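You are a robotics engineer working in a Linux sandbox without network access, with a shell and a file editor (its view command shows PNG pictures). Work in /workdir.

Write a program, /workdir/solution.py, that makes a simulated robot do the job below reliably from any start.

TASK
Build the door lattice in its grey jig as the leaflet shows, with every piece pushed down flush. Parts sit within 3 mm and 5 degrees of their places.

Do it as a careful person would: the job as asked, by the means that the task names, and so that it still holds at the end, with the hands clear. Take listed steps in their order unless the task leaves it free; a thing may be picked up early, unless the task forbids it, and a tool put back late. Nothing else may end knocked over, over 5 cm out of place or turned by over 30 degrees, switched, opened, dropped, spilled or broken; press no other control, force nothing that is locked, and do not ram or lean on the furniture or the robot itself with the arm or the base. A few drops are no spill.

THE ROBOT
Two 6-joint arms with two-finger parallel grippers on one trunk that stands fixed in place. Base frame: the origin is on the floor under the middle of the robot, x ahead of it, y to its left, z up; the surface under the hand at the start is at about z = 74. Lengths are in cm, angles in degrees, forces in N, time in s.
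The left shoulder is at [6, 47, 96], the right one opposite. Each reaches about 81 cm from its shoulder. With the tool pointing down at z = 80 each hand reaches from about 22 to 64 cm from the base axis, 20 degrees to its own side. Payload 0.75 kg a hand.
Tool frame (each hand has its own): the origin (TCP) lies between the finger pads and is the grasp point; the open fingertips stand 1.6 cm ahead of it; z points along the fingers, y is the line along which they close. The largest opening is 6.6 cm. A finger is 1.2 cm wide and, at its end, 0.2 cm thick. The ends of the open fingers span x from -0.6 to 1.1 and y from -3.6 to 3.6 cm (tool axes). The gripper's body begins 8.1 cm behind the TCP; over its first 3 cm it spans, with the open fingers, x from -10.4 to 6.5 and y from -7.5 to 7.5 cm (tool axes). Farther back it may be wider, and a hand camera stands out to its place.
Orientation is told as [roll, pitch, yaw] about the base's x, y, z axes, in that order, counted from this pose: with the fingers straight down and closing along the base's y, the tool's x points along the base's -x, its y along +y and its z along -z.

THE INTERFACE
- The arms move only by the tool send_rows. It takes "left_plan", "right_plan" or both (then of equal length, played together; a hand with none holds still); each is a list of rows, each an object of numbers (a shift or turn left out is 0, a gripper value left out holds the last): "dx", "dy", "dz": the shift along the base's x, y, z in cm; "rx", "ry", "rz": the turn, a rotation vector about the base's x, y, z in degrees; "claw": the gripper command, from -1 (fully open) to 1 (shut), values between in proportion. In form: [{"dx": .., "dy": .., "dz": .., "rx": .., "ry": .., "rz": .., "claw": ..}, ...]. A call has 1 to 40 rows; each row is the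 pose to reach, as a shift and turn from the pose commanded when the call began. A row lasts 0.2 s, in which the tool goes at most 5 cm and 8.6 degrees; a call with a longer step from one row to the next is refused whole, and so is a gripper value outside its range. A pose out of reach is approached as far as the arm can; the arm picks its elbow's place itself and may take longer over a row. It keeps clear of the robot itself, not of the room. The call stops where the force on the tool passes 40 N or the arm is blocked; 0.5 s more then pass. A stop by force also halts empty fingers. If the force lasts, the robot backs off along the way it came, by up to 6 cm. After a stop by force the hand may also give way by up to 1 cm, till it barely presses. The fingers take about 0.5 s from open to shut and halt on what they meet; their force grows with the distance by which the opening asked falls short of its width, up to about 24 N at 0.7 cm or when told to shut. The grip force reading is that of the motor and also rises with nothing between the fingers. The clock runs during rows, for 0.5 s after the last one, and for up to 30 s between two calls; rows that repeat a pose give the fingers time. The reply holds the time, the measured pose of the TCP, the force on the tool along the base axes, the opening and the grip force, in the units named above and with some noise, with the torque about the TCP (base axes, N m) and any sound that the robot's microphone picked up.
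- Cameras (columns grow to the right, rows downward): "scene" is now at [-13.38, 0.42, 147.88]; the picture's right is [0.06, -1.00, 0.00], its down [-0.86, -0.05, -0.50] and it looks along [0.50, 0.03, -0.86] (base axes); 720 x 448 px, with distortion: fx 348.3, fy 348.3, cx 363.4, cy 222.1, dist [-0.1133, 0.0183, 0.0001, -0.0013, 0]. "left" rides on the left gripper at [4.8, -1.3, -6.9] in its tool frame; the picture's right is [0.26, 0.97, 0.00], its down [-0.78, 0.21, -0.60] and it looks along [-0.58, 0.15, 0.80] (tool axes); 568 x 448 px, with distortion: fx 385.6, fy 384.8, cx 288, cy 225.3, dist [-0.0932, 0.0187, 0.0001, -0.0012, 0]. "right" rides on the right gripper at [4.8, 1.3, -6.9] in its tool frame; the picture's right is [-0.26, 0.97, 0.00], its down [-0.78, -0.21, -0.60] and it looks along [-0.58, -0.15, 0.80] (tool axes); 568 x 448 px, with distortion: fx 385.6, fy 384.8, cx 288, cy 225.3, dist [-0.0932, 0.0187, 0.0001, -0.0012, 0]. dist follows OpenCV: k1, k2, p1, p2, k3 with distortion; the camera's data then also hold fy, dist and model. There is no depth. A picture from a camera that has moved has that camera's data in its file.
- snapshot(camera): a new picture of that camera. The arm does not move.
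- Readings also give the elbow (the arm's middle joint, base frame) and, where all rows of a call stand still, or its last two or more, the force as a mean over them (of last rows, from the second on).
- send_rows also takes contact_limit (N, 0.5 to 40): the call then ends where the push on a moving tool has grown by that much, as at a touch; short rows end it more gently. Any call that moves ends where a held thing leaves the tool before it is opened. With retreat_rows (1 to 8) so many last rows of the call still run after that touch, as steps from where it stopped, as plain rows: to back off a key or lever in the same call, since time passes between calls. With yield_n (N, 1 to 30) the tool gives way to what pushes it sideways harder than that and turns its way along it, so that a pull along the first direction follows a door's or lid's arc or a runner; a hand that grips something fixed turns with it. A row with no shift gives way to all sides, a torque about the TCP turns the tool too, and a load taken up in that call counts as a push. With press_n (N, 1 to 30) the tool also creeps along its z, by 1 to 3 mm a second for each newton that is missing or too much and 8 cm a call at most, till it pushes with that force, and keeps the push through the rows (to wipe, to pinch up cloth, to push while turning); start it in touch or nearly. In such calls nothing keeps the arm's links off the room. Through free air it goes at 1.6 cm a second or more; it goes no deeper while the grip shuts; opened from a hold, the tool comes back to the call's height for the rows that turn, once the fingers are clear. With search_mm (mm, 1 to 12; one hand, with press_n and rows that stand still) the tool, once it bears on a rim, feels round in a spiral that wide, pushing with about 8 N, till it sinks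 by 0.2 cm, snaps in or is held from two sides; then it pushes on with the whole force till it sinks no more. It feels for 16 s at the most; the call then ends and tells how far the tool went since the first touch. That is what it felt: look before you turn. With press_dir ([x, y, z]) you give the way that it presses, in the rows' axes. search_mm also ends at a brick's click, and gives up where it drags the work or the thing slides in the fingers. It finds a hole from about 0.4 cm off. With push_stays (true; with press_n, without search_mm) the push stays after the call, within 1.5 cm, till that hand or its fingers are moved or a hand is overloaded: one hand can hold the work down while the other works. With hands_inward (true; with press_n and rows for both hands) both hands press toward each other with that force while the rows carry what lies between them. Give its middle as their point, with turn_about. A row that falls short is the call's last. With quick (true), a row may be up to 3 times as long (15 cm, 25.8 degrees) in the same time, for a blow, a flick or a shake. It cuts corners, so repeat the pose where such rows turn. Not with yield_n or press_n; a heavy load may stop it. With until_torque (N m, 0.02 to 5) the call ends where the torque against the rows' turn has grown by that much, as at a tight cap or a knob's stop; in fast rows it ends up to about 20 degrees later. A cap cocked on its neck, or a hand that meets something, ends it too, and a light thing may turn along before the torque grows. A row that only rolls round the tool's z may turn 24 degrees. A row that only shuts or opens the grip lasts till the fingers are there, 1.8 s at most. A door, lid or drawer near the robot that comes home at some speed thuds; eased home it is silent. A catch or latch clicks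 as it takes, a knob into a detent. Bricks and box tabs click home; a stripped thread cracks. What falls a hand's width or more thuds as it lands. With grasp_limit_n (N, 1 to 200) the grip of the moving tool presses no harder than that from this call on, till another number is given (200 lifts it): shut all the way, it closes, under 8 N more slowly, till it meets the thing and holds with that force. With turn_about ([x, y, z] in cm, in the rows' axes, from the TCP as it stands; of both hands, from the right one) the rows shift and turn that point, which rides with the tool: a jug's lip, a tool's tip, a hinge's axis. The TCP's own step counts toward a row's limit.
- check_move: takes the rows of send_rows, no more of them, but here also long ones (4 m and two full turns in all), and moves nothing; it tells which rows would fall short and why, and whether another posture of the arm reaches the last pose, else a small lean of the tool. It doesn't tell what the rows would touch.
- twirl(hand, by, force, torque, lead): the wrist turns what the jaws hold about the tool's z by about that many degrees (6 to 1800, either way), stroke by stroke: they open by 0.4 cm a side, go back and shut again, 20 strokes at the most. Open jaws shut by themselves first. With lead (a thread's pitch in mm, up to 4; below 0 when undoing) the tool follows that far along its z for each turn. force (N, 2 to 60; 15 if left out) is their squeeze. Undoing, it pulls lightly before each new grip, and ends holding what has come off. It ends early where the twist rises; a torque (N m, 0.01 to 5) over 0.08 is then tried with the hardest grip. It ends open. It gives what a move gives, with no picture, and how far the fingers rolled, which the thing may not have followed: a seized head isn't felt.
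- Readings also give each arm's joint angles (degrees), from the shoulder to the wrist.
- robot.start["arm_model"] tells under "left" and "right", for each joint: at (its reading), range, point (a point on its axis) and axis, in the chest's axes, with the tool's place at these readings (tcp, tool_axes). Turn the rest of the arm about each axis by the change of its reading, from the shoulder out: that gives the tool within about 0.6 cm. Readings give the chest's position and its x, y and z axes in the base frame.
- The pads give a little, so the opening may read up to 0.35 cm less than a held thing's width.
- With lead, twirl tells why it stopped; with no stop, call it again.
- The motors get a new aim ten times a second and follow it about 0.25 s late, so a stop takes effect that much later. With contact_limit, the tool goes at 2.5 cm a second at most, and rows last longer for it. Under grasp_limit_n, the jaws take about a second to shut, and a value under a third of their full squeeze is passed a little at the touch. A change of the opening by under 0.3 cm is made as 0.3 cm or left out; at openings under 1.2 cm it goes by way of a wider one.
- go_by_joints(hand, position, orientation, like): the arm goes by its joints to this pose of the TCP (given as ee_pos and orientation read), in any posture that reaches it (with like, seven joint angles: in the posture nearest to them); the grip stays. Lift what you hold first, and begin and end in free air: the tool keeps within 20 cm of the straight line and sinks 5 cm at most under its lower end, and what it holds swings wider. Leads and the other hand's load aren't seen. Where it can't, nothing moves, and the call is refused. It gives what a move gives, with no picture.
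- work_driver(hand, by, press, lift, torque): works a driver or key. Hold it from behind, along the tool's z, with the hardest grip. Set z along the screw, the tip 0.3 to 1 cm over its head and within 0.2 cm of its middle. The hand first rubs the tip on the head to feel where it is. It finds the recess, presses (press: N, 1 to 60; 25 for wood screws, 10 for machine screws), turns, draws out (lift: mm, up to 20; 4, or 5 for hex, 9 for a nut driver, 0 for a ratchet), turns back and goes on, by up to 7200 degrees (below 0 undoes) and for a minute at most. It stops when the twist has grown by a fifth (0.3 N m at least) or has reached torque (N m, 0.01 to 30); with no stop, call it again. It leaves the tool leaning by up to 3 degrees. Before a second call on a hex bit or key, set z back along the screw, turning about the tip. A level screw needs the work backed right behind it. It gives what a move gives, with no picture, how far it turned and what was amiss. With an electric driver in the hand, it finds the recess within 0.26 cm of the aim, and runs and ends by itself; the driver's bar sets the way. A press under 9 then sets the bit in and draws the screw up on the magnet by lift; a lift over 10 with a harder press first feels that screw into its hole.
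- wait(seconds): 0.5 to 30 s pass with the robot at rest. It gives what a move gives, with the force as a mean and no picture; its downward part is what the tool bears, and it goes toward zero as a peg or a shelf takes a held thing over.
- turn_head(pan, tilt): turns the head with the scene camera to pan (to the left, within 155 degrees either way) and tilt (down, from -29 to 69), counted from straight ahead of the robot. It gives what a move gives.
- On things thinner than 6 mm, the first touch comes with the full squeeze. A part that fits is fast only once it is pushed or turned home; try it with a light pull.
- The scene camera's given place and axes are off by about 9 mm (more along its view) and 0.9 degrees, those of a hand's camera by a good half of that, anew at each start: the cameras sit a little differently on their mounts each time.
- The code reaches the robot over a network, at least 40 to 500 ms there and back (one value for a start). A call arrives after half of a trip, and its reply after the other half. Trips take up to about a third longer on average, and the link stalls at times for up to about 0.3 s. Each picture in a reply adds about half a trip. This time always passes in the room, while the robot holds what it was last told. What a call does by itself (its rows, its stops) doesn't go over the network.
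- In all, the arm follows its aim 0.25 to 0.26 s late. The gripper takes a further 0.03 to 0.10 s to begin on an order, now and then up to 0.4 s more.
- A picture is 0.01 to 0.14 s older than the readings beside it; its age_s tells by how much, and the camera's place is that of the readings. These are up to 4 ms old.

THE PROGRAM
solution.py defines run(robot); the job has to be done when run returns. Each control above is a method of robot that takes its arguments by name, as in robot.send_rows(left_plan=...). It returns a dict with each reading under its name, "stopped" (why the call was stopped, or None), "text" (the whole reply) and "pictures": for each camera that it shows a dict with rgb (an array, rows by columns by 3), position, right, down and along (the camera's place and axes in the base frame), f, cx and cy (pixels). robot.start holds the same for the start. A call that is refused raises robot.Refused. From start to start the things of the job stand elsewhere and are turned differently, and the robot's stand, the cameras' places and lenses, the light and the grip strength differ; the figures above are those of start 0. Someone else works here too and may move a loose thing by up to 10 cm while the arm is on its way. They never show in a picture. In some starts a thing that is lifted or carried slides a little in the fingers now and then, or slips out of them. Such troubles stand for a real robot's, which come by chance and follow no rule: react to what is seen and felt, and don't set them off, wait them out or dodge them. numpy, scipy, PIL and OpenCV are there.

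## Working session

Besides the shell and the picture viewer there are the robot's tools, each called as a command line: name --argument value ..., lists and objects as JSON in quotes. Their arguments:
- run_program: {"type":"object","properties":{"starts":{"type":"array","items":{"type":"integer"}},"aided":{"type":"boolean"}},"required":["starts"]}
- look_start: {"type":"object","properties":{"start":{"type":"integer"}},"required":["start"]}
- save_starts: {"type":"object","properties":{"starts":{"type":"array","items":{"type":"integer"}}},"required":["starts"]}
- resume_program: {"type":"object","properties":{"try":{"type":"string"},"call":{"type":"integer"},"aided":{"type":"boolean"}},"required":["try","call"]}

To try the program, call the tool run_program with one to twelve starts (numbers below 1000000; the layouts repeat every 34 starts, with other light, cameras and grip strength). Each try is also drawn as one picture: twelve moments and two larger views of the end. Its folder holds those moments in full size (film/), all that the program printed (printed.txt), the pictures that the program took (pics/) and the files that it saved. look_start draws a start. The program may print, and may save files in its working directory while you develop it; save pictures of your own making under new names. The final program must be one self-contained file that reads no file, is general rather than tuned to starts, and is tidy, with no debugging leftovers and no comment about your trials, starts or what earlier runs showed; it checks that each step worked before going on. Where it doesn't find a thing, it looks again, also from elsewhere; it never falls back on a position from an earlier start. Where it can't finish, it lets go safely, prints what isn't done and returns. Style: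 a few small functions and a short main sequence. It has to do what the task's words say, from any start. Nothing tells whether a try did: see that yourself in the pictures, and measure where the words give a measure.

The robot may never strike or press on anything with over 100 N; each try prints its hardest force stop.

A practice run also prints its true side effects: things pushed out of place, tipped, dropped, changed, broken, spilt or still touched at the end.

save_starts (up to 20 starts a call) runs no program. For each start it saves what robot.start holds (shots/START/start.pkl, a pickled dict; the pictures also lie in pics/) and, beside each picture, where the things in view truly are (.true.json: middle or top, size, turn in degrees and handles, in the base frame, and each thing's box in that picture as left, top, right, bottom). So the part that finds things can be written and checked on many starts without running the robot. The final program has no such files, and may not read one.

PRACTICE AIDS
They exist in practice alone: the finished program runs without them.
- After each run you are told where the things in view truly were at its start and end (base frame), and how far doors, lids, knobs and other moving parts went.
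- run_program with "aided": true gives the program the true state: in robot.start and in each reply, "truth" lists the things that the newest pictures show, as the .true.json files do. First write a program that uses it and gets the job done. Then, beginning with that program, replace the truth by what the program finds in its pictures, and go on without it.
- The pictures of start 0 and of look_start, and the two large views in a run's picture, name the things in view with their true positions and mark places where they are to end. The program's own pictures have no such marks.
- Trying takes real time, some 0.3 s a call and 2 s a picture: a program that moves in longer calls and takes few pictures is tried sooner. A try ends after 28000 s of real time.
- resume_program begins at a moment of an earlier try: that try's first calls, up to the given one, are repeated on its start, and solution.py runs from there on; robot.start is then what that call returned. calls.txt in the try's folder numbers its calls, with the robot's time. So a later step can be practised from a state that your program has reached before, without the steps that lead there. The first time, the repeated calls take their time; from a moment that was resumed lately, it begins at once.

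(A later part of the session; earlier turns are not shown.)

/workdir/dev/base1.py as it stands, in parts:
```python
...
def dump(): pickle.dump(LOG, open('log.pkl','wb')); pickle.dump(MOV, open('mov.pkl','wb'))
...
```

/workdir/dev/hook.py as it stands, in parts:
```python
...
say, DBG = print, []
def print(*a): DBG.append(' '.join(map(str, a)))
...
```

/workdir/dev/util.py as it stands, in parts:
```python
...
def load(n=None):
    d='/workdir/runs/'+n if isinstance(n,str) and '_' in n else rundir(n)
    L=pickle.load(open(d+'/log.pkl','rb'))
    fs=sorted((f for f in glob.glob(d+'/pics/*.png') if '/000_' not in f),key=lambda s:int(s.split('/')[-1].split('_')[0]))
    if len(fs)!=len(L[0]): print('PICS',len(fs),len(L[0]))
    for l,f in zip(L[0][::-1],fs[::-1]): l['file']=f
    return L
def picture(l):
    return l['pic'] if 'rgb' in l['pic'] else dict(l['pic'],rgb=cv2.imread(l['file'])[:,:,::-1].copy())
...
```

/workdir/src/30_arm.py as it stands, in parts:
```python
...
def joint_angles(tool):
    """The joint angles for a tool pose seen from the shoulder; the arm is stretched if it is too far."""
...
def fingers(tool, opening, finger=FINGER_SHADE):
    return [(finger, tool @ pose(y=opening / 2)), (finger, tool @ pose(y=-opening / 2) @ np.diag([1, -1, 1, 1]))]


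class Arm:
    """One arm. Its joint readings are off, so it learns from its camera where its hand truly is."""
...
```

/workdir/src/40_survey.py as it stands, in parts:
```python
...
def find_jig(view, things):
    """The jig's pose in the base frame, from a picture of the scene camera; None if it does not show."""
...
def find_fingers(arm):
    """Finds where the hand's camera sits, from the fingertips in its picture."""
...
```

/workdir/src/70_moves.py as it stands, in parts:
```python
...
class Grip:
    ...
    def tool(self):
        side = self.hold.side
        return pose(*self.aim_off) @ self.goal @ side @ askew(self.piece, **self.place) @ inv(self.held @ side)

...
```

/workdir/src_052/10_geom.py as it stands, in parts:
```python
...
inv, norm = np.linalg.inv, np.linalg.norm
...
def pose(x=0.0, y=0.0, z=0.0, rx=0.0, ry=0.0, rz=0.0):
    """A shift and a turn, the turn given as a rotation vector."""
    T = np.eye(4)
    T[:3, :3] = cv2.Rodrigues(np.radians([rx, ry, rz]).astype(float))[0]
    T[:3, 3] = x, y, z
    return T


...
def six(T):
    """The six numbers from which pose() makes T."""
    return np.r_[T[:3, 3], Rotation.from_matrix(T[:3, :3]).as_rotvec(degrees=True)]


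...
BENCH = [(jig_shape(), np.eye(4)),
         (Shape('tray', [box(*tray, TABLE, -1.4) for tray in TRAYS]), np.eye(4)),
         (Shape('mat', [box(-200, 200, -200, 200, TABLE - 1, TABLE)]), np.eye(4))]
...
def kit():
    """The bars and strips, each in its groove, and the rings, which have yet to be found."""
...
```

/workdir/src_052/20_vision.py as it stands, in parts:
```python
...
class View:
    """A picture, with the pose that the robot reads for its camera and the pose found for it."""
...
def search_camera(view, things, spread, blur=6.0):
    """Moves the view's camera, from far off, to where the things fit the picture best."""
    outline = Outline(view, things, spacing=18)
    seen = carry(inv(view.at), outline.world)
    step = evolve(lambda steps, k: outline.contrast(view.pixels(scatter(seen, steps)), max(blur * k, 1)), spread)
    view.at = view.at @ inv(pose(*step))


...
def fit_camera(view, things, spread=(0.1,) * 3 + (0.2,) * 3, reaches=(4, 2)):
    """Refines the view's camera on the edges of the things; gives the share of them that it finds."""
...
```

```bash
cd /workdir && cat src/80_main.py; cat dev/e12.py; cat dev/util.py; cat dev/final.py; cat dev/mk.py; ls dev runs | head -150
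```

```text
# ------------------------------------------------------------------------------------ the job

ATTEMPTS = 12


def mend(bench, piece):
    """Pushes a piece down again if it has risen, and puts it back if it has gone; gives whether it had to."""
    print('RISEN', piece.name, piece.misfit())  # DEBUG
    bench.inspect(piece)
    amiss = piece.lost or not piece.is_flush()
    if amiss and not piece.lost:
        push_home(bench, piece)
    if piece.lost:
        install(bench, piece)
    return amiss


def look_over(bench, pieces):
    """Looks over pieces that were put in, and sees to those that no longer show flush; gives whether all were."""
    views = bench.views(bench.pieces[0], np.zeros(3), 38)
    doubtful = [piece for piece in pieces if not (
        bench.measure(piece, views, [piece.at, raised(piece.at, 0.45)], piece.spread(0.05, 0.05, 0.2), 0.55) and
        piece.is_flush(0.2))]
    return sum(mend(bench, piece) for piece in doubtful) == 0


def install(bench, piece):
    """Does whatever the piece needs next, as the pictures show it, till it sits flush."""
    jammed = False
    for attempt in range(ATTEMPTS):
        try:
            if attempt in (4, 8):
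                look_over(bench, bench.pieces[:bench.pieces.index(piece)])
            if piece.lost:
                bench.find(piece)
            if piece.is_flush(0.28 if jammed else 0.17):
                return
            if piece.has_entered() and not jammed:
                jammed = not push_home(bench, piece)
            else:
                jammed = False
                if piece is bench.pieces[4]:
                    line_up(bench)
                carry_piece(bench, piece)
        except Trouble as trouble:
            print(f'{piece.name}: {trouble}')
            piece.lost = True
            bench.clear()
    raise Trouble(f'{piece.name} does not go in')


def build(bench):
    try:
        for piece in bench.pieces:
            install(bench, piece)
            checkpoint(piece.name + ' done', bench)  # DEBUG
        for _ in range(3):
            with suppress(Trouble):
                if look_over(bench, bench.pieces):
                    break
            bench.clear()
    finally:
        bench.clear()


def run(robot):
    bench = Bench(robot)
    try:
        bench.survey()
        build(bench)
    except Trouble as trouble:
        print(f'Stopped: {trouble}.')
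    left = [piece.name for piece in bench.pieces if piece.lost or not piece.is_flush(0.28)]
    print(f'Not flush in the jig: {", ".join(left)}.' if left else 'All pieces sit flush in the jig.')
def main(robot):
    job(robot)
    say(DBG[-1], 'calls', Spy.n, 'stops', sum('STOP' in l or 'SAYS' in l for l in DBG), [l for l in DBG if l.startswith(('RISEN', 'Stopped')) or ': ' in l[:10]])
import glob,pickle,sys,time
for f in sorted(glob.glob('/workdir/src/[1-8]*.py')): exec(compile(open(f).read(),f,'exec'))
sys.path.insert(0,'/workdir/dev')
from mont import mont, plot
np.set_printoptions(precision=2,suppress=True,linewidth=220)
def rundir(n=None):
    return sorted(glob.glob('/workdir/runs/*_*'),key=lambda s:int(s.split('/')[-1].split('_')[0]))[-1] if n in (None,'-') else glob.glob(f'/workdir/runs/{int(n):03d}_*')[0]
def overlay(view,things,wanted=None,scale=2,flip=True,reach=2,text='',dots=True):
    o=Outline(view,things,wanted,4).match(reach); im=cv2.resize(view.rgb[:,:,::-1],None,fx=scale,fy=scale,interpolation=cv2.INTER_CUBIC)
    for p,h,w in zip(o.uv if dots else [],o.hits(),o.weight):
        cv2.circle(im,tuple(np.round(((p+.5)*scale-.5)*8).astype(int)),8,(255,0,0) if w==0 else (0,200,0) if h else (0,0,255),-1,cv2.LINE_AA,3)
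    im=np.ascontiguousarray(im[::-1,::-1]) if flip else im
    cv2.putText(im,text,(5,25),0,0.7,(0,255,255),2); return im
def unflat(L):
    out=[]
    for d,at in L:
        s=Shape.__new__(Shape); vars(s).update(d); out.append((s,at))
    return out
def load(n=None):
    d='/workdir/runs/'+n if isinstance(n,str) and '_' in n else rundir(n)
    L=pickle.load(open(d+'/log.pkl','rb'))
    fs=sorted((f for f in glob.glob(d+'/pics/*.png') if '/000_' not in f),key=lambda s:int(s.split('/')[-1].split('_')[0]))
    if len(fs)!=len(L[0]): print('PICS',len(fs),len(L[0]))
    for l,f in zip(L[0][::-1],fs[::-1]): l['file']=f
    return L
def picture(l):
    return l['pic'] if 'rgb' in l['pic'] else dict(l['pic'],rgb=cv2.imread(l['file'])[:,:,::-1].copy())
def seen_views(LOG,S):
    vs=[]
    for w in S['views']:
        v=View(picture(LOG[w['i']])); v.at=w['at']; v.shades=unflat(w['shades']); vs.append(v)
    return vs,unflat(S['things'])
def keep(*a): pass
def bench_of(run,point):
    L=pickle.load(open(f'/workdir/runs/{run}/log.pkl','rb')); S=pickle.loads(L[5][point])
    b=Bench.__new__(Bench); b.arms=[]; b.pieces=kit()
    for d in S['arms']:
        a=Arm.__new__(Arm); a.highest=np.array(HIGHEST_AIM); vars(a).update(d); b.arms.append(a)
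    for p,d in zip(b.pieces,S['pieces']): p.at=d['at']; p.lost=d['lost']
    return b
# final.py [out] : the build without log lines, and a static check of it
import glob,ast,sys,builtins,re,symtable
s=''.join(l for f in sorted(glob.glob('/workdir/src/[1-8]*.py')) for l in open(f) if '# DEBUG' not in l)
out=sys.argv[1] if len(sys.argv)>1 else '/workdir/solution.py'
open(out,'w').write(s); tree=ast.parse(s)
top=symtable.symtable(s,'s','exec'); G={x.get_name() for x in top.get_symbols() if x.is_assigned() or x.is_imported()}
def walk(t):
    for x in t.get_symbols():
        if x.is_global() and x.is_referenced() and x.get_name() not in G and not hasattr(builtins,x.get_name()): print('UNDEFINED',t.get_name(),x.get_name())
    for c in t.get_children(): walk(c)
walk(top)
for f in ast.walk(tree):
    if isinstance(f,ast.FunctionDef):
        N=[n for n in ast.walk(f) if isinstance(n,ast.Name)]; loads={n.id for n in N if isinstance(n.ctx,ast.Load)}
        for v in {n.id for n in N if isinstance(n.ctx,ast.Store)}|{a.arg for a in f.args.args}:
            if v not in loads and v not in '_ self': print('unused local',f.name,v)
loads={n.id for n in ast.walk(tree) if isinstance(n,ast.Name) and isinstance(n.ctx,ast.Load)}|{n.attr for n in ast.walk(tree) if isinstance(n,ast.Attribute) and isinstance(n.ctx,ast.Load)}
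for v in G|{f.name for f in ast.walk(tree) if isinstance(f,ast.FunctionDef)}|{n.attr for n in ast.walk(tree) if isinstance(n,ast.Attribute) and isinstance(n.ctx,ast.Store)}:
    if v not in loads and v not in('run','__init__'): print('unused',v)
L=s.split('\n'); print(len(L),'lines; over 120:',[i+1 for i,l in enumerate(L) if len(l)>120])
print('long functions',[(f.name,f.end_lineno-f.lineno+1) for f in ast.walk(tree) if isinstance(f,ast.FunctionDef) and f.end_lineno-f.lineno>21])
# mk.py experiment [run point]
import sys,glob,pickle,base64,zlib,py_compile
state=None
for run,point in zip(sys.argv[2::2],sys.argv[3::2]):
    L=pickle.load(open('/workdir/runs/'+run+'/log.pkl','rb')); raw=L[5][point]; n=pickle.loads(raw)['n']
    r=[m for m in L[1] if m['n']<=n][-1]['r']
    state=(state or [])+[(r['left_ee_pos']+r['right_ee_pos'],base64.b64encode(zlib.compress(raw)).decode())]; print('resume',run,'call',n)
s=''.join(open(f).read() for f in sorted(glob.glob('/workdir/src/[1-8]*.py')))+open('/workdir/dev/hook.py').read()+f'STATE = {state!r}\n'+open(sys.argv[1]).read()
open('/workdir/solution.py','w').write(s); py_compile.compile('/workdir/solution.py',doraise=True)
dev:
a10.py
a11.py
a12.py
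a13.py
a14.py
a5.py
a6.py
a7.py
a8.py
a9.py
an1.py
an2.py
an3.py
an4.py
base0.py
base1.py
c1.py
cam.py
e1.py
e10.py
e11.py
e12.py
e13.py
e14.py
e15.py
e16.py
e17.py
e18.py
e19.py
e2.py
e20.py
e21.py
e3.py
e4.py
e5.py
e6.py
e7.py
e8.py
e9.py
edge.py
ends.py
f1.py
f2.py
final.py
fit1.py
fit2.py
fit3.py
fit4.py
fit5.py
fr.py
fr2.py
fr3.py
g1.py
g2.py
g3.py
hook.py
j1.py
j2.py
k1.py
k10.py
k2.py
k3.py
k4.py
k5.py
k6.py
k7.py
k8.py
k9.py
kin.py
m1.py
m2.py
mk.py
mk.sh
mock.py
mont.py
off.py
p1.py
p2.py
pp.sh
r1.py
s2.py
seen.py
seq.py
showlog.py
t1.py
t10.py
t11.py
t12.py
t13.py
t14.py
t15.py
t16.py
t17.py
t18.py
t19.py
t2.py
t3.py
t4.py
t5.py
t6.py
t7.py
t8.py
t9.py
util.py
z2.py
zoom.py

runs:
001_start0
003_start0
004_start0
005_start0
006_start0
007_start0
008_start0
009_start0
009_start1
010_start2
010_start3
010_start4
010_start5
010_start6
010_start7
010_start8
010_start9
011_start2
012_start2
013_start0
014_start0
015_start0
016_start0
017_start0
018_start0
019_start0
020_start0
021_start0
022_start0
023_start0
024_start0
025_start0
026_start0
027_start0
028_start0
029_start0
030_start0
031_start0
032_start0
032_start1
032_start2
```

```bash
cd /workdir && cat dev/hook.py; grep -h "cal " runs/059_start142/dbg.txt runs/059_start138/dbg.txt; ls runs | grep -E "^0(5[0-9]|60)" | tr '\n' ' '; cat dev/ends.py
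```

```text
import pickle, time, base64, zlib
LOG, MOV, KEEP, SEEN, POINTS = [], [], {}, [], {}
say, DBG = print, []
def print(*a): DBG.append(' '.join(map(str, a)))
class Spy:
    n = 0
    def __init__(s, robot): s.robot, s.start, s.Refused = robot, robot.start, robot.Refused
    def __getattr__(s, name):
        def call(**kw):
            r = getattr(s.robot, name)(**kw); Spy.n += 1
            if name == 'snapshot': pic = r['pictures'][kw['camera']]; LOG.append(dict(cam=kw['camera'], pic={k: v for k, v in pic.items() if k != 'rgb'}, n=Spy.n, key=pic['rgb'][::40, ::40].tobytes()))
            else: MOV.append(dict(name=name, n=Spy.n, r={k: v for k, v in r.items() if k.endswith(('pos', 'force', 'width', 'clock'))}))
            if r.get('stopped'): print('   STOP', Spy.n, r['stopped'])
            t = r.get('text', '')
            for line in t.split('\n'):
                if line.strip() and not line.strip().startswith(('left_', 'right_', 'left joints', 'right joints', 'stopped in', 'stops so far', 'clock', 'chest', 'head')) and name != 'snapshot': print('   SAYS', Spy.n, line[:200])
            return r
        return call
np.set_printoptions(precision=2, suppress=True, linewidth=220)
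def flat(things): return [(vars(s), at) for s, at in things]
def keep(name, views, things):
    print('      #', len(SEEN), 'call', Spy.n)
    SEEN.append(dict(name=name, n=Spy.n, things=flat(things), views=[dict(i=[k for k, l in enumerate(LOG) if l['key'] == v.rgb[::40, ::40].tobytes()][-1], at=v.at, shades=flat(v.shades)) for v in views]))
def checkpoint(name, bench, grip=None):
    while name in POINTS: name += '+'
    POINTS[name] = pickle.dumps(dict(n=Spy.n, grip=grip and dict(piece=bench.pieces.index(grip.piece), arm=bench.arms.index(grip.arm), hold=vars(grip.hold), goal=grip.goal, held=grip.held), arms=[{k: v for k, v in vars(a).items() if k != 'robot'} for a in bench.arms],
                                     pieces=[dict(at=p.at, lost=p.lost) for p in bench.pieces]))
    print('POINT', name, Spy.n)
def restore(robot):
    if STATE is None: return None
    S = pickle.loads(zlib.decompress(base64.b64decode(min(STATE, key=lambda s: norm(np.r_[robot.start['left_ee_pos'], robot.start['right_ee_pos']] - s[0]))[1]))); Spy.n = S['n']
    b = Bench.__new__(Bench); b.robot = robot; b.arms = []; b.pieces = []
    for d in S['arms']:
        a = Arm.__new__(Arm); a.strain = np.zeros(6); a.stopped = False; a.highest = np.array(HIGHEST_AIM); a.posture = list(robot.start[d['side'] + '_joint angles']); vars(a).update(d); a.robot = robot; b.arms.append(a)
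    b.pieces = kit()
    for p, d in zip(b.pieces, S['pieces']): p.at = d['at']; p.lost = d.get('lost', False)
    if S.get('grip'):
        d = S['grip']; h = Hold.__new__(Hold); vars(h).update(d['hold'])
        b.grip = Grip(b, b.pieces[d['piece']], Leg(0, b.arms[d['arm']], h, np.eye(4), d['goal'])); b.grip.held = d['held']
    return b
job = run
def run(robot):
    try: main(Spy(robot))
    except Exception:
        import traceback; print('CRASH', traceback.format_exc()); say(DBG[-1][-900:])
    finally: open('dbg.txt', 'w').write('\n'.join(DBG)); pickle.dump((LOG, MOV, KEEP, robot.start, SEEN, POINTS), open('log.pkl', 'wb'))
  cal left 0.89
  cal left 0.94
  cal left 0.94
  cal left 0.97
  cal left 0.87
  cal left 0.94
  cal left 0.84
  cal left 0.85
  cal right 0.32
  cal right 0.34
  cal right 0.29
  cal right 0.32
  cal right 0.55
  cal right 0.98
  cal right 0.82
  cal right 0.92
  cal left 0.76
  cal left 0.98
  cal left 0.98
  cal left 0.99
  cal left 0.9
  cal left 0.97
  cal left 0.95
  cal left 0.88
  cal right 0.55
  cal right 0.54
  cal right 0.79
  cal right 0.93
  cal right 0.89
  cal right 1.0
  cal right 0.92
  cal right 0.96
050_start53 051_start104 051_start108 051_start112 051_start118 051_start73 051_start75 051_start77 051_start83 052_start103 052_start106 052_start109 052_start112 052_start113 052_start115 052_start120 052_start121 052_start73 052_start83 053_start106 053_start73 054_start109 054_start73 054_start83 055_start102 055_start105 055_start106 055_start107 055_start110 055_start111 055_start114 055_start73 056_start73 057_start114 058_start110 059_start116 059_start117 059_start119 059_start136 059_start137 059_start138 059_start139 059_start140 059_start141 059_start142 059_start143 059_start144 060_start105 060_start106 060_start116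 060_start119 060_start139 060_start73 # ends.py run... : last hand pictures of runs
import sys,glob,cv2,numpy as np
sys.path.insert(0,'/workdir/dev')
from mont import mont
ims=[]
for r in sys.argv[2:]:
    fs=sorted(glob.glob(f'/workdir/runs/{r}/pics/*.png'),key=lambda s:int(s.split('/')[-1].split('_')[0]))
    im=cv2.imread(fs[-1])[::-1,::-1].copy(); cv2.putText(im,r,(5,22),0,0.7,(0,255,255),2); ims.append(im)
mont(ims,int(sys.argv[1]),'/workdir/tmp/s.png')
```

```bash
cd /workdir && for r in runs/0[45]*; do [ -f $r/dbg.txt ] && echo -n "$(basename $r): " && grep -h "  cal " $r/dbg.txt | awk '{printf "%s ", $3}' && echo; done 2>/dev/null | grep -v ": $" | tail -100
```

```text
042_start68: 0.87 0.97 0.99 0.99 1.0 0.99 0.95 0.87 0.86 0.89 0.96 0.82 0.97 0.9 0.94 0.93 
042_start69: 0.74 0.95 0.98 0.98 0.96 0.97 0.91 0.86 0.85 0.96 0.99 0.89 0.97 0.97 0.95 0.96 
042_start70: 0.78 0.97 0.98 0.99 0.91 0.99 0.91 0.86 0.87 0.97 0.99 0.94 0.91 0.99 0.94 0.95 
042_start71: 0.86 0.95 0.98 0.98 0.85 0.97 0.89 0.93 0.81 0.97 0.99 0.9 0.91 0.98 0.93 0.91 
042_start72: 0.9 0.96 0.96 0.98 0.86 0.95 0.91 0.85 0.9 0.96 0.98 0.93 0.85 0.99 0.93 0.91 
042_start73: 0.88 0.96 0.98 0.97 0.87 0.98 0.92 0.86 0.66 0.97 0.98 0.93 0.86 0.97 0.93 0.94 
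042_start74: 0.86 0.94 0.93 0.96 0.85 0.95 0.93 0.81 0.95 0.93 0.96 0.92 0.92 0.99 0.9 0.89 
042_start75: 0.86 0.89 0.8 0.99 0.91 0.98 0.89 0.8 0.88 0.88 0.86 0.86 0.88 0.9 0.87 0.86 
042_start76: 0.9 0.95 0.97 0.98 0.92 0.96 0.91 0.88 0.73 0.97 0.97 0.94 0.9 0.98 0.95 0.92 
042_start77: 0.96 0.97 0.98 0.99 0.84 0.97 0.93 0.84 0.88 0.96 0.99 0.95 0.85 0.99 0.95 0.94 
043_start78: 0.61 0.84 0.91 0.95 0.93 0.93 0.93 0.92 0.59 0.93 0.94 0.91 0.83 0.98 0.92 0.94 
043_start79: 0.92 0.98 1.0 1.0 0.99 0.99 0.92 0.96 0.96 0.95 0.98 0.92 0.99 0.96 0.95 0.92 
043_start80: 0.97 0.95 0.99 0.98 0.99 0.98 0.94 0.88 0.95 0.97 0.97 0.93 0.99 0.98 0.95 0.93 
043_start81: 0.78 0.84 0.78 0.93 0.86 0.96 0.83 0.88 0.85 0.87 0.79 0.9 0.93 0.96 0.9 0.88 
043_start82: 0.96 0.94 0.92 0.96 0.85 0.96 0.9 0.88 0.96 0.9 0.98 0.91 0.84 0.98 0.91 0.91 
043_start83: 0.9 0.9 0.88 0.91 0.91 0.91 0.83 0.82 0.93 0.88 0.87 0.89 0.82 0.96 0.76 0.9 
043_start84: 0.75 0.95 0.98 0.97 0.97 0.95 0.91 0.87 0.78 0.97 0.98 0.92 0.99 0.98 0.95 0.9 
043_start85: 0.88 0.93 0.99 0.97 0.81 0.95 0.89 0.86 0.79 0.96 0.98 0.94 0.91 0.99 0.93 0.93 
043_start86: 0.83 0.94 0.99 0.99 0.86 0.98 0.89 0.85 0.89 0.96 0.93 0.97 0.9 0.97 0.95 0.91 
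043_start87: 0.79 0.94 0.93 0.99 0.91 0.99 0.94 0.93 0.84 0.95 0.93 0.9 0.85 0.96 0.95 0.88 
051_start104: 0.74 0.97 0.99 1.0 0.95 0.98 0.94 0.87 0.7 0.97 0.97 0.94 0.9 0.98 0.95 0.93 
051_start108: 0.81 0.95 0.91 0.97 0.88 0.96 0.94 0.9 0.84 0.93 0.96 0.92 0.91 0.99 0.93 0.93 
051_start112: 0.94 0.94 0.93 0.92 0.9 0.95 0.92 0.85 0.8 0.94 0.97 0.92 0.84 0.98 0.9 0.94 
051_start118: 0.82 0.97 0.99 0.99 0.98 0.98 0.96 0.96 0.86 0.95 0.97 0.97 0.99 0.99 0.96 0.93 
051_start73: 0.89 0.96 0.98 0.97 0.87 0.98 0.94 0.87 0.66 0.96 0.97 0.94 0.86 0.98 0.94 0.94 
051_start75: 0.86 0.88 0.82 0.99 0.91 0.98 0.92 0.82 0.87 0.89 0.85 0.85 0.89 0.92 0.85 0.86 
051_start77: 0.97 0.97 0.98 0.98 0.83 0.97 0.96 0.85 0.9 0.96 0.98 0.94 0.86 0.99 0.96 0.94 
051_start83: 0.89 0.9 0.88 0.91 0.92 0.9 0.85 0.82 0.92 0.88 0.87 0.91 0.82 0.96 0.75 0.9 
052_start103: 0.92 0.95 0.98 0.98 0.93 0.97 0.93 0.88 0.94 0.97 0.98 0.96 0.96 0.98 0.94 0.93 
052_start106: 0.7 0.95 0.97 0.96 0.84 0.96 0.94 0.9 0.88 0.95 0.94 0.96 0.88 0.98 0.92 0.91 
052_start109: 0.83 0.84 0.78 0.98 0.9 0.97 0.9 0.89 0.86 0.9 0.85 0.83 0.88 0.93 0.85 0.89 
052_start112: 0.95 0.94 0.92 0.92 0.91 0.93 0.94 0.84 0.8 0.93 0.96 0.91 0.83 0.99 0.91 0.94 
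052_start113: 0.84 0.97 0.99 0.98 0.98 0.98 0.98 0.95 0.85 0.95 0.97 0.89 0.99 0.98 0.93 0.9 
052_start115: 0.83 0.87 0.86 0.98 0.97 0.94 0.9 0.89 0.68 0.79 0.8 0.87 0.93 0.96 0.83 0.9 
052_start120: 0.8 0.94 0.96 0.98 0.87 0.98 0.91 0.87 0.71 0.95 0.93 0.94 0.89 0.98 0.93 0.9 
052_start121: 0.97 0.89 0.86 0.96 0.86 0.95 0.88 0.81 0.96 0.9 0.88 0.88 0.86 0.96 0.91 0.91 
052_start73: 0.87 0.96 0.98 0.98 0.87 0.98 0.94 0.88 0.67 0.97 0.98 0.93 0.87 0.99 0.93 0.93 
052_start83: 0.9 0.9 0.88 0.91 0.92 0.9 0.86 0.82 0.91 0.87 0.88 0.91 0.81 0.97 0.78 0.9 
053_start106: 0.69 0.95 0.97 0.95 0.84 0.95 0.95 0.89 0.89 0.95 0.93 0.94 0.88 0.98 0.92 0.91 
053_start73: 0.83 0.96 0.98 0.97 0.87 0.97 0.92 0.88 0.66 0.96 0.98 0.93 0.86 0.98 0.94 0.93 
054_start109: 0.83 0.86 0.79 0.99 0.89 0.97 0.88 0.89 0.33 0.61 0.86 0.83 0.88 0.94 0.87 0.89 
054_start73: 0.88 0.95 0.97 0.98 0.86 0.98 0.92 0.88 0.67 0.97 0.97 0.94 0.87 0.98 0.94 0.93 
054_start83: 0.89 0.9 0.86 0.91 0.92 0.91 0.85 0.83 0.92 0.88 0.87 0.91 0.81 0.97 0.77 0.89 
055_start102: 0.77 0.97 0.99 0.98 0.98 0.98 0.96 0.87 0.92 0.96 1.0 0.93 1.0 0.99 0.96 0.96 
055_start105: 0.99 0.97 0.99 0.99 0.87 0.97 0.95 0.94 0.96 0.96 0.99 0.91 0.92 0.99 0.95 0.94 
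055_start106: 0.7 0.96 0.94 0.96 0.84 0.96 0.93 0.89 0.89 0.95 0.94 0.95 0.88 0.98 0.92 0.92 
055_start107: 0.89 0.95 0.97 0.97 0.86 0.92 0.89 0.87 0.78 0.96 0.98 0.93 0.85 0.98 0.89 0.95 
055_start110: 0.82 0.97 0.99 0.98 0.96 0.98 0.98 0.86 0.85 0.96 0.99 0.92 0.87 0.97 0.95 0.96 
055_start111: 0.86 0.93 0.99 0.98 0.83 0.98 0.95 0.86 0.81 0.96 0.99 0.93 0.8 0.94 0.83 0.93 
055_start114: 0.94 0.97 0.98 0.97 0.97 0.97 0.92 0.94 0.91 0.97 0.96 0.95 0.99 0.98 0.94 0.92 
055_start73: 0.9 0.96 0.98 0.98 0.86 0.98 0.93 0.87 0.67 0.97 0.96 0.93 0.86 0.98 0.92 0.94 
059_start116: 0.74 0.97 1.0 0.97 0.91 0.99 0.96 0.86 0.7 0.95 0.98 0.92 0.82 1.0 0.93 0.93 
059_start117: 0.88 0.94 0.92 0.93 0.93 0.93 0.95 0.93 0.78 0.91 0.89 0.91 0.83 0.99 0.92 0.9 
059_start119: 0.97 0.97 0.98 0.99 0.87 0.98 0.92 0.94 0.85 0.97 0.99 0.93 0.88 0.99 0.9 0.93 
059_start136: 0.78 0.96 0.98 0.98 0.98 0.96 0.9 0.87 0.63 0.92 0.99 0.9 0.99 0.99 0.91 0.96 
059_start137: 0.69 0.93 0.97 0.97 0.96 0.98 0.91 0.88 0.62 0.96 0.97 0.93 0.98 0.98 0.94 0.93 
059_start138: 0.76 0.98 0.98 0.99 0.9 0.97 0.95 0.88 0.55 0.54 0.79 0.93 0.89 1.0 0.92 0.96 
059_start139: 0.75 0.98 0.99 0.98 0.85 0.98 0.95 0.89 0.66 0.97 0.98 0.91 0.93 1.0 0.95 0.94 
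059_start140: 0.8 0.96 0.97 0.95 0.85 0.94 0.92 0.85 0.7 0.95 0.99 0.92 0.81 0.99 0.9 0.95 
059_start141: 0.87 0.95 0.98 0.98 0.85 0.97 0.86 0.86 0.91 0.95 0.97 0.92 0.85 0.97 0.88 0.91 
059_start142: 0.89 0.94 0.94 0.97 0.87 0.94 0.84 0.85 0.32 0.34 0.29 0.32 0.55 0.98 0.82 0.92 
059_start143: 0.85 0.9 0.91 0.97 0.88 0.97 0.91 0.82 0.88 0.88 0.8 0.91 0.91 0.94 0.89 0.88 
059_start144: 0.92 0.97 0.99 0.98 0.96 0.98 0.97 0.85 0.87 0.97 0.97 0.94 0.88 0.99 0.96 0.92 
```

```bash
cd /workdir && cat > dev/c2.py <<'EOF'
# c2.py run... : gather calibration views with priors (no model) and reference poses
exec(open('/workdir/dev/util.py').read())
import builtins; say=builtins.print
class R:
    def __init__(s,start): s.start=start
out={}
for run in sys.argv[1:]:
    try: L=load(run)
    except Exception as e: say(run,'fail',e); continue
    LOG,MOV,_,start,SEEN,POINTS=L
    if not LOG or LOG[0]['cam']!='scene': continue
    arms=[Arm(R(start),s) for s in('left','right')]
    things=BENCH+[(p.shape,p.at) for p in kit() if not p.lost]
    if POINTS:
        S=pickle.loads(list(POINTS.values())[0]); ref=[]
        for a,d in zip(arms,S['arms']): a.jig=d['jig']; a.camera=d['camera']; ref.append(d['model'])
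    else:
        jig=find_jig(View(picture(LOG[0])),things); ref=[None,None]
        for a in arms:
            a.jig=jig
            l=[l for l in LOG if l['cam']==a.side][0]
            a.grip=lambda *x,**k:None; a.opening=6.6
            a.snapshot=lambda l=l:View(picture(l)); find_fingers(a); del a.grip, a.snapshot
    for a,m in zip(arms,ref):
        ls=[l for l in LOG if l['cam']==a.side][:12]
        qs=[joint_angles(inv(pose(*a.shoulder))@View(picture(l)).read@inv(a.given_camera)) for l in ls]
        k=max(i for i in range(len(qs)) if norm(qs[i]-qs[0])<1)
        out[run,a.side]=dict(arm={k:v for k,v in vars(a).items() if k!='robot'},ls=ls[k:k+8],qs=qs[k:k+8],ref=m)
        if m is not None: say(run,a.side,k,six(inv(a.tool(qs[k])@a.camera)@a.tool(qs[k],m)@a.camera))
pickle.dump(out,open('/workdir/tmp/cal.pkl','wb'))
EOF
time python3 dev/c2.py $(ls runs | grep -E "^(042|043|055|059|054_start109|052_start1|051_start1)")
```

```text
051_start104 left 1 [ 0.75  1.64  1.2   2.99 -2.28 -0.57]
051_start104 right 1 [-1.18  0.59  0.47 -0.84  0.37  3.94]
051_start108 left 1 [ 1.45 -0.59 -0.91  0.13  0.84 -3.88]
051_start108 right 1 [ 1.87  0.39 -0.04  0.49  2.31  5.43]
051_start112 left 1 [ 0.32  0.77  0.3   1.1  -4.47  0.07]
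051_start112 right 1 [-1.05  0.24  0.3   0.6   0.2  -0.35]
051_start118 left 1 [ 2.49 -1.   -1.69  1.95 -0.71 -2.25]
051_start118 right 1 [ 3.12 -0.12  0.19  0.14 -2.37 -3.55]
052_start103 left 1 [ 1.41  0.42 -0.22  2.25 -4.64  2.2 ]
052_start103 right 1 [ 0.85 -0.01  0.37 -1.63 -1.74 -0.86]
052_start106 left 1 [ 2.28  0.3   0.11  0.67 -0.59 -1.61]
052_start106 right 1 [ 1.35  1.09  1.13  0.06  0.76 -0.07]
052_start109 left 1 [ 1.43 -0.54 -0.61  0.53  2.52  0.32]
052_start109 right 1 [ 1.8   0.17  0.77 -0.79 -0.14 -2.87]
052_start112 left 1 [ 0.3   0.77  0.31  1.11 -4.48  0.09]
052_start112 right 1 [-1.06  0.23  0.29  0.62  0.23 -0.34]
052_start113 left 1 [ 0.98  0.04  0.47 -3.11  0.07  1.46]
052_start113 right 1 [ 1.49  1.01  1.16 -1.27 -0.63  3.01]
052_start115 left 1 [-0.53  0.93  1.2   0.39  2.29 -1.64]
052_start115 right 1 [-1.16  0.78  0.71  0.41 -0.88  2.61]
052_start120 left 1 [-1.75 -1.2  -1.1  -0.1   0.68 -1.71]
052_start120 right 1 [-0.24 -1.58 -1.63 -0.23  1.04  0.12]
052_start121 left 1 [ 0.03 -0.02  0.3  -1.58 -0.3   5.28]
052_start121 right 1 [-0.01  0.25  0.34  0.12  1.26 -1.55]
055_start102 left 1 [ 1.66  0.24 -0.09  1.46  0.29 -2.53]
055_start102 right 1 [0.42 0.84 0.64 1.21 3.13 1.2 ]
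055_start105 left 1 [-0.53 -0.06 -0.12  0.29  2.66 -3.29]
055_start105 right 1 [ 0.08 -0.02 -0.08  0.31 -0.12  0.33]
055_start106 left 1 [ 2.3   0.3   0.08  0.73 -0.58 -1.59]
055_start106 right 1 [ 1.34  1.1   1.13  0.01  0.81 -0.12]
055_start107 left 1 [ 0.34  0.24  0.26 -1.99 -0.22 -0.11]
055_start107 right 1 [-0.22  0.99  0.68  2.72 -0.91  1.78]
055_start110 left 1 [ 0.89 -1.13 -1.18 -0.05 -0.13  0.46]
055_start110 right 1 [ 1.35 -0.22 -0.08  0.69  1.36  0.74]
055_start111 left 1 [-1.27  1.06  0.55  3.4  -2.11 -2.49]
055_start111 right 1 [-2.5  -0.58 -1.    0.95  1.29  4.69]
055_start114 left 1 [-0.45 -0.59 -0.19 -2.13 -0.22  5.15]
055_start114 right 1 [ 0.76 -0.41 -0.05 -1.33 -0.73 -3.04]
055_start73 left 1 [-1.61  1.05  1.33 -2.3  -1.01  0.59]
055_start73 right 1 [-2.24  0.75  0.2   3.03 -2.1   2.54]
059_start116 left 1 [ 1.13  0.87  1.41 -0.67  0.43  3.33]
059_start116 right 1 [ 0.45  1.31  1.82  0.01 -4.18 -7.11]
059_start117 left 1 [-1.76  0.47  0.79 -1.03 -0.04  0.97]
059_start117 right 1 [-1.9  -0.21 -0.34 -0.64  2.62  0.62]
059_start119 left 1 [-0.32  0.03  0.54 -1.34  3.22  2.37]
059_start119 right 1 [-0.79  0.6   0.33  2.65  1.72  1.13]
059_start136 left 1 [ 0.13  1.34  1.17  1.11 -0.37 -2.03]
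059_start136 right 1 [-1.83  1.01  0.52  1.37  2.84  1.64]
059_start137 left 1 [ 1.69  2.23  1.74  2.27 -5.62  3.23]
059_start137 right 1 [-0.55  1.26  1.62 -1.78 -1.97 -0.12]
059_start138 left 1 [ 0.87 -2.02 -2.63  2.84 -0.28 -1.57]
059_start138 right 1 [ 2.41 -1.91 -1.87 -0.82  0.73  3.24]
059_start139 left 1 [-1.39 -2.09 -2.29  0.79  1.81 -3.01]
059_start139 right 1 [ 1.41 -2.19 -2.3   0.06 -0.48  0.72]
059_start140 left 1 [ 0.43  0.95  0.91  0.35  0.11 -1.96]
059_start140 right 1 [-0.85  0.96  0.91 -0.05  1.77 -0.45]
059_start141 left 1 [ 1.15 -0.38 -0.35 -2.12 -0.09 -0.37]
059_start141 right 1 [ 0.87  1.01  0.7   2.92 -0.47  1.36]
059_start143 left 1 [ 1.35 -0.96 -0.97  0.35  1.17  0.79]
059_start143 right 1 [ 1.98 -0.38  0.17 -0.81 -0.24 -2.33]
059_start144 left 1 [-0.97 -0.18 -0.01 -0.08 -1.04  1.4 ]
059_start144 right 1 [-0.84 -0.42 -0.48  0.96  0.04  1.67]
real	0m30.936s
user	0m28.804s
sys	0m0.915s
```

```bash
cd /workdir && python3 dev/ends.py 4 059_start116 059_start117 059_start119 059_start137 059_start138 059_start139 059_start140 059_start141 059_start143 059_start144
```

```text
(no output)
```

View /workdir/tmp/s.png

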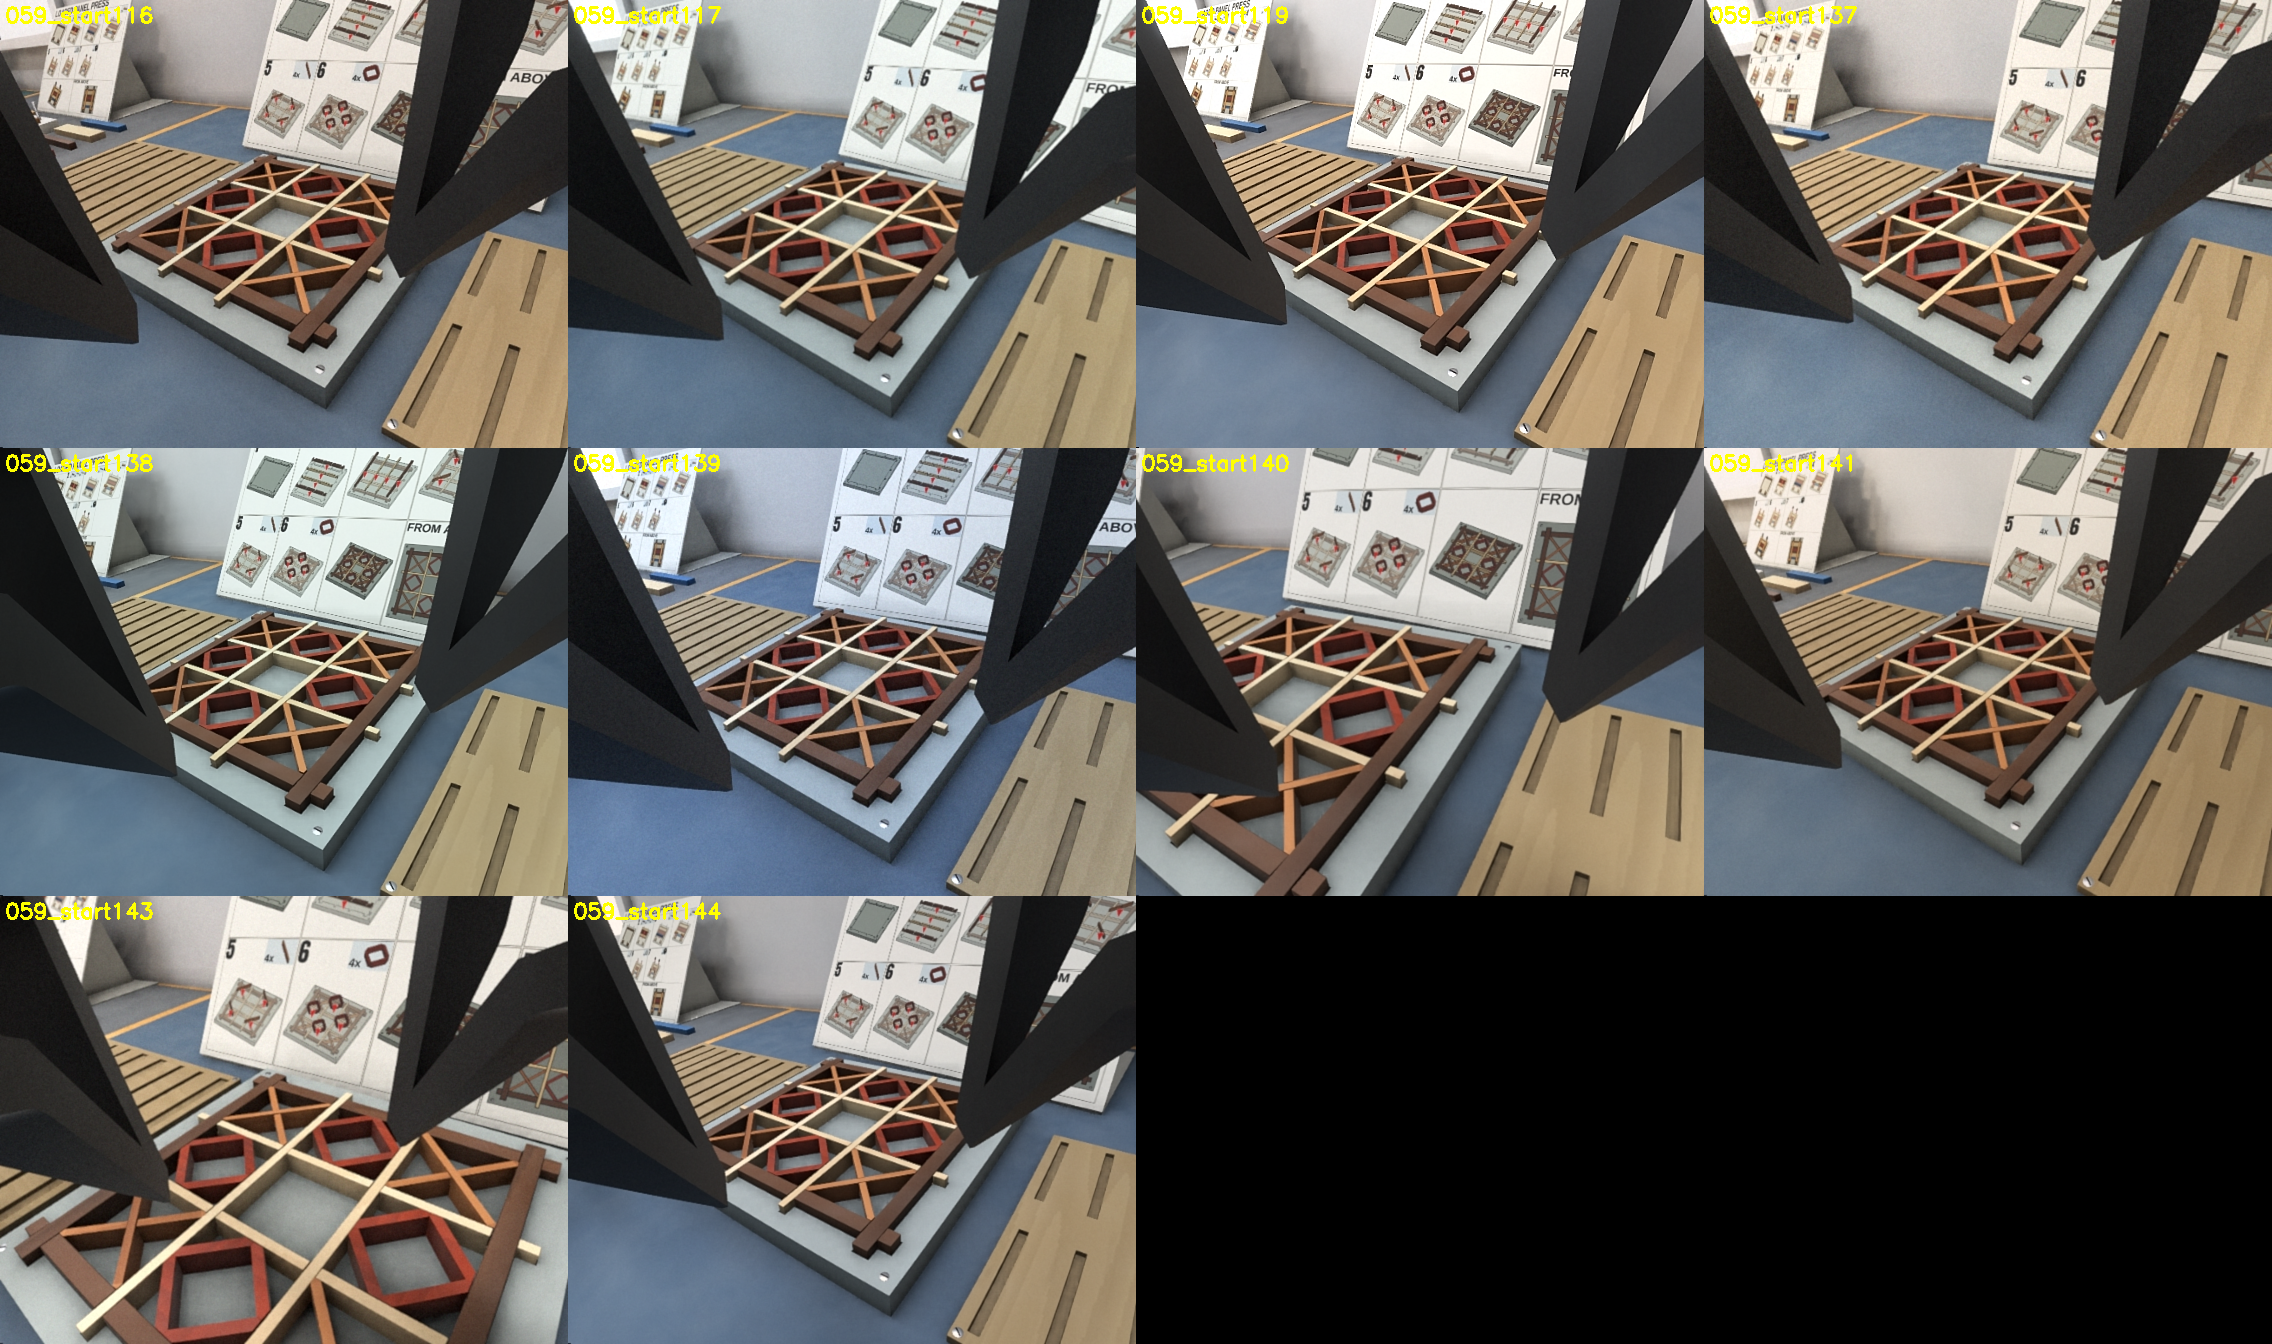

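```bash
cd /workdir && cat > dev/c3.py <<'EOF'
exec(open('/workdir/dev/util.py').read())
D=pickle.load(open('/workdir/tmp/cal.pkl','rb'))
things=BENCH+[(p.shape,p.at) for p in kit() if not p.lost]
def mk(d,i,model=None):
    a=Arm.__new__(Arm); vars(a).update(d['arm']); 
    v=View(picture(d['ls'][i])); t=a.tool(d['qs'][i],model); v.at=t@a.camera; v.shades=fingers(t,6.6); return a,v
def reshade(a,v): v.shades=fingers(v.at@inv(a.camera),6.6)
for key in [('059_start142','right'),('059_start138','right'),('054_start109','right'),('059_start137','right')]:
    if key not in D: print(key,'missing'); continue
    d=D[key]
    for i in range(5):
        row=[]
        for sp,blur in ((1,12),(1.5,18),(2,24)):
          for resh in (0,1):
            a,v=mk(d,i); p=v.at; t=time.time()
            search_camera(v,things,np.array([1.6]*3+[3.0]*3)*sp,blur)
            if resh:
                reshade(a,v); search_camera(v,things,np.array([1.6]*3+[3.0]*3)*0.4,5); reshade(a,v)
            s=fit_camera(v,things,(1,)*3+(2,)*3,(5,3,2)); row.append(round(s,2))
            if s==max(row): best=six(inv(p)@v.at)
        print(key,i,row,best,round(time.time()-t,1))
EOF
python3 dev/c3.py
```

```text
Traceback (most recent call last):
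  File "/workdir/dev/c3.py", line 21, in <module>
    print(key,i,row,best,round(time.time()-t,1))
                    ^^^^
NameError: name 'best' is not defined
```

```bash
cd /workdir && sed -i 's/if s==max(row)/if round(s,2)==max(row)/' dev/c3.py && python3 dev/c3.py
```

```text
('059_start142', 'right') 0 [np.float64(0.32), np.float64(0.93), np.float64(0.66), np.float64(0.83), np.float64(0.33), np.float64(0.94)] [-0.26 -0.74 -1.18  0.1   1.46  6.24] 0.4
('059_start142', 'right') 1 [np.float64(0.29), np.float64(0.92), np.float64(0.23), np.float64(0.7), np.float64(0.18), np.float64(0.23)] [-0.63 -0.   -1.03  1.49 -0.23  6.4 ] 0.3
('059_start142', 'right') 2 [np.float64(0.34), np.float64(0.96), np.float64(0.12), np.float64(0.81), np.float64(0.13), np.float64(0.8)] [-0.69  0.16 -1.31 -1.73 -2.88  5.8 ] 0.3
('059_start142', 'right') 3 [np.float64(0.34), np.float64(0.92), np.float64(0.06), np.float64(0.1), np.float64(0.08), np.float64(0.11)] [ 0.6  -0.38 -1.41 -3.32 -3.96  4.21] 0.5
('059_start142', 'right') 4 [np.float64(0.53), np.float64(0.88), np.float64(0.41), np.float64(0.52), np.float64(0.4), np.float64(0.47)] [-1.09  0.04 -0.8   3.23 -2.9   4.86] 0.4
('059_start138', 'right') 0 [np.float64(0.56), np.float64(0.98), np.float64(0.56), np.float64(0.97), np.float64(0.5), np.float64(0.69)] [ 2.45 -1.88 -1.91 -0.78  0.63  3.22] 0.4
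('059_start138', 'right') 1 [np.float64(0.54), np.float64(0.56), np.float64(0.33), np.float64(0.93), np.float64(0.42), np.float64(0.41)] [ 1.07 -2.2  -2.48  0.14  0.19  3.55] 0.3
('059_start138', 'right') 2 [np.float64(0.26), np.float64(0.83), np.float64(0.33), np.float64(0.49), np.float64(0.15), np.float64(0.21)] [ 2.48 -0.77 -2.16 -1.7  -1.39  3.05] 0.3
('059_start138', 'right') 3 [np.float64(0.21), np.float64(0.24), np.float64(0.11), np.float64(0.16), np.float64(0.11), np.float64(0.16)] [ 4.53  0.49  0.32  1.81 -8.76  1.08] 0.5
('059_start138', 'right') 4 [np.float64(0.7), np.float64(0.88), np.float64(0.7), np.float64(0.76), np.float64(0.43), np.float64(0.69)] [ 0.56 -1.09 -3.45  1.62 -0.51  2.84] 0.4
('054_start109', 'right') 0 [np.float64(0.33), np.float64(0.42), np.float64(0.04), np.float64(0.27), np.float64(0.06), np.float64(0.27)] [ 0.68  2.42  3.   -0.6  -0.3  -2.92] 0.4
('054_start109', 'right') 1 [np.float64(0.62), np.float64(0.8), np.float64(0.16), np.float64(0.18), np.float64(0.04), np.float64(0.07)] [ 1.73 -0.87  0.3  -1.23  0.83 -2.87] 0.5
('054_start109', 'right') 2 [np.float64(0.24), np.float64(0.35), np.float64(0.21), np.float64(0.31), np.float64(0.06), np.float64(0.1)] [-1.    1.62  1.33  0.55  2.52 -2.31] 0.3
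('054_start109', 'right') 3 [np.float64(0.79), np.float64(0.84), np.float64(0.32), np.float64(0.31), np.float64(0.19), np.float64(0.27)] [ 0.49  0.7   1.98  1.46  1.78 -2.38] 0.5
('054_start109', 'right') 4 [np.float64(0.4), np.float64(0.66), np.float64(0.21), np.float64(0.26), np.float64(0.11), np.float64(0.2)] [ 1.92 -0.67 -0.51 -1.39  2.15 -1.9 ] 0.3
('059_start137', 'right') 0 [np.float64(0.62), np.float64(0.98), np.float64(0.62), np.float64(0.97), np.float64(0.24), np.float64(0.22)] [-0.53  1.25  1.61 -1.77 -1.98 -0.17] 0.4
('059_start137', 'right') 1 [np.float64(0.63), np.float64(0.8), np.float64(0.56), np.float64(0.62), np.float64(0.15), np.float64(0.24)] [ 0.3   1.15  1.76 -2.21 -0.45  0.01] 0.4
('059_start137', 'right') 2 [np.float64(0.83), np.float64(0.97), np.float64(0.83), np.float64(0.97), np.float64(0.83), np.float64(0.93)] [-0.76  0.62  1.78 -0.99 -0.33 -0.8 ] 0.3
('059_start137', 'right') 3 [np.float64(0.75), np.float64(0.93), np.float64(0.28), np.float64(0.23), np.float64(0.15), np.float64(0.19)] [-1.91 -0.05  0.58  0.99 -0.82 -0.77] 0.5
('059_start137', 'right') 4 [np.float64(0.23), np.float64(0.18), np.float64(0.13), np.float64(0.17), np.float64(0.11), np.float64(0.16)] [-1.2  -0.38 -0.76 -5.97  7.66  3.11] 0.3
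```

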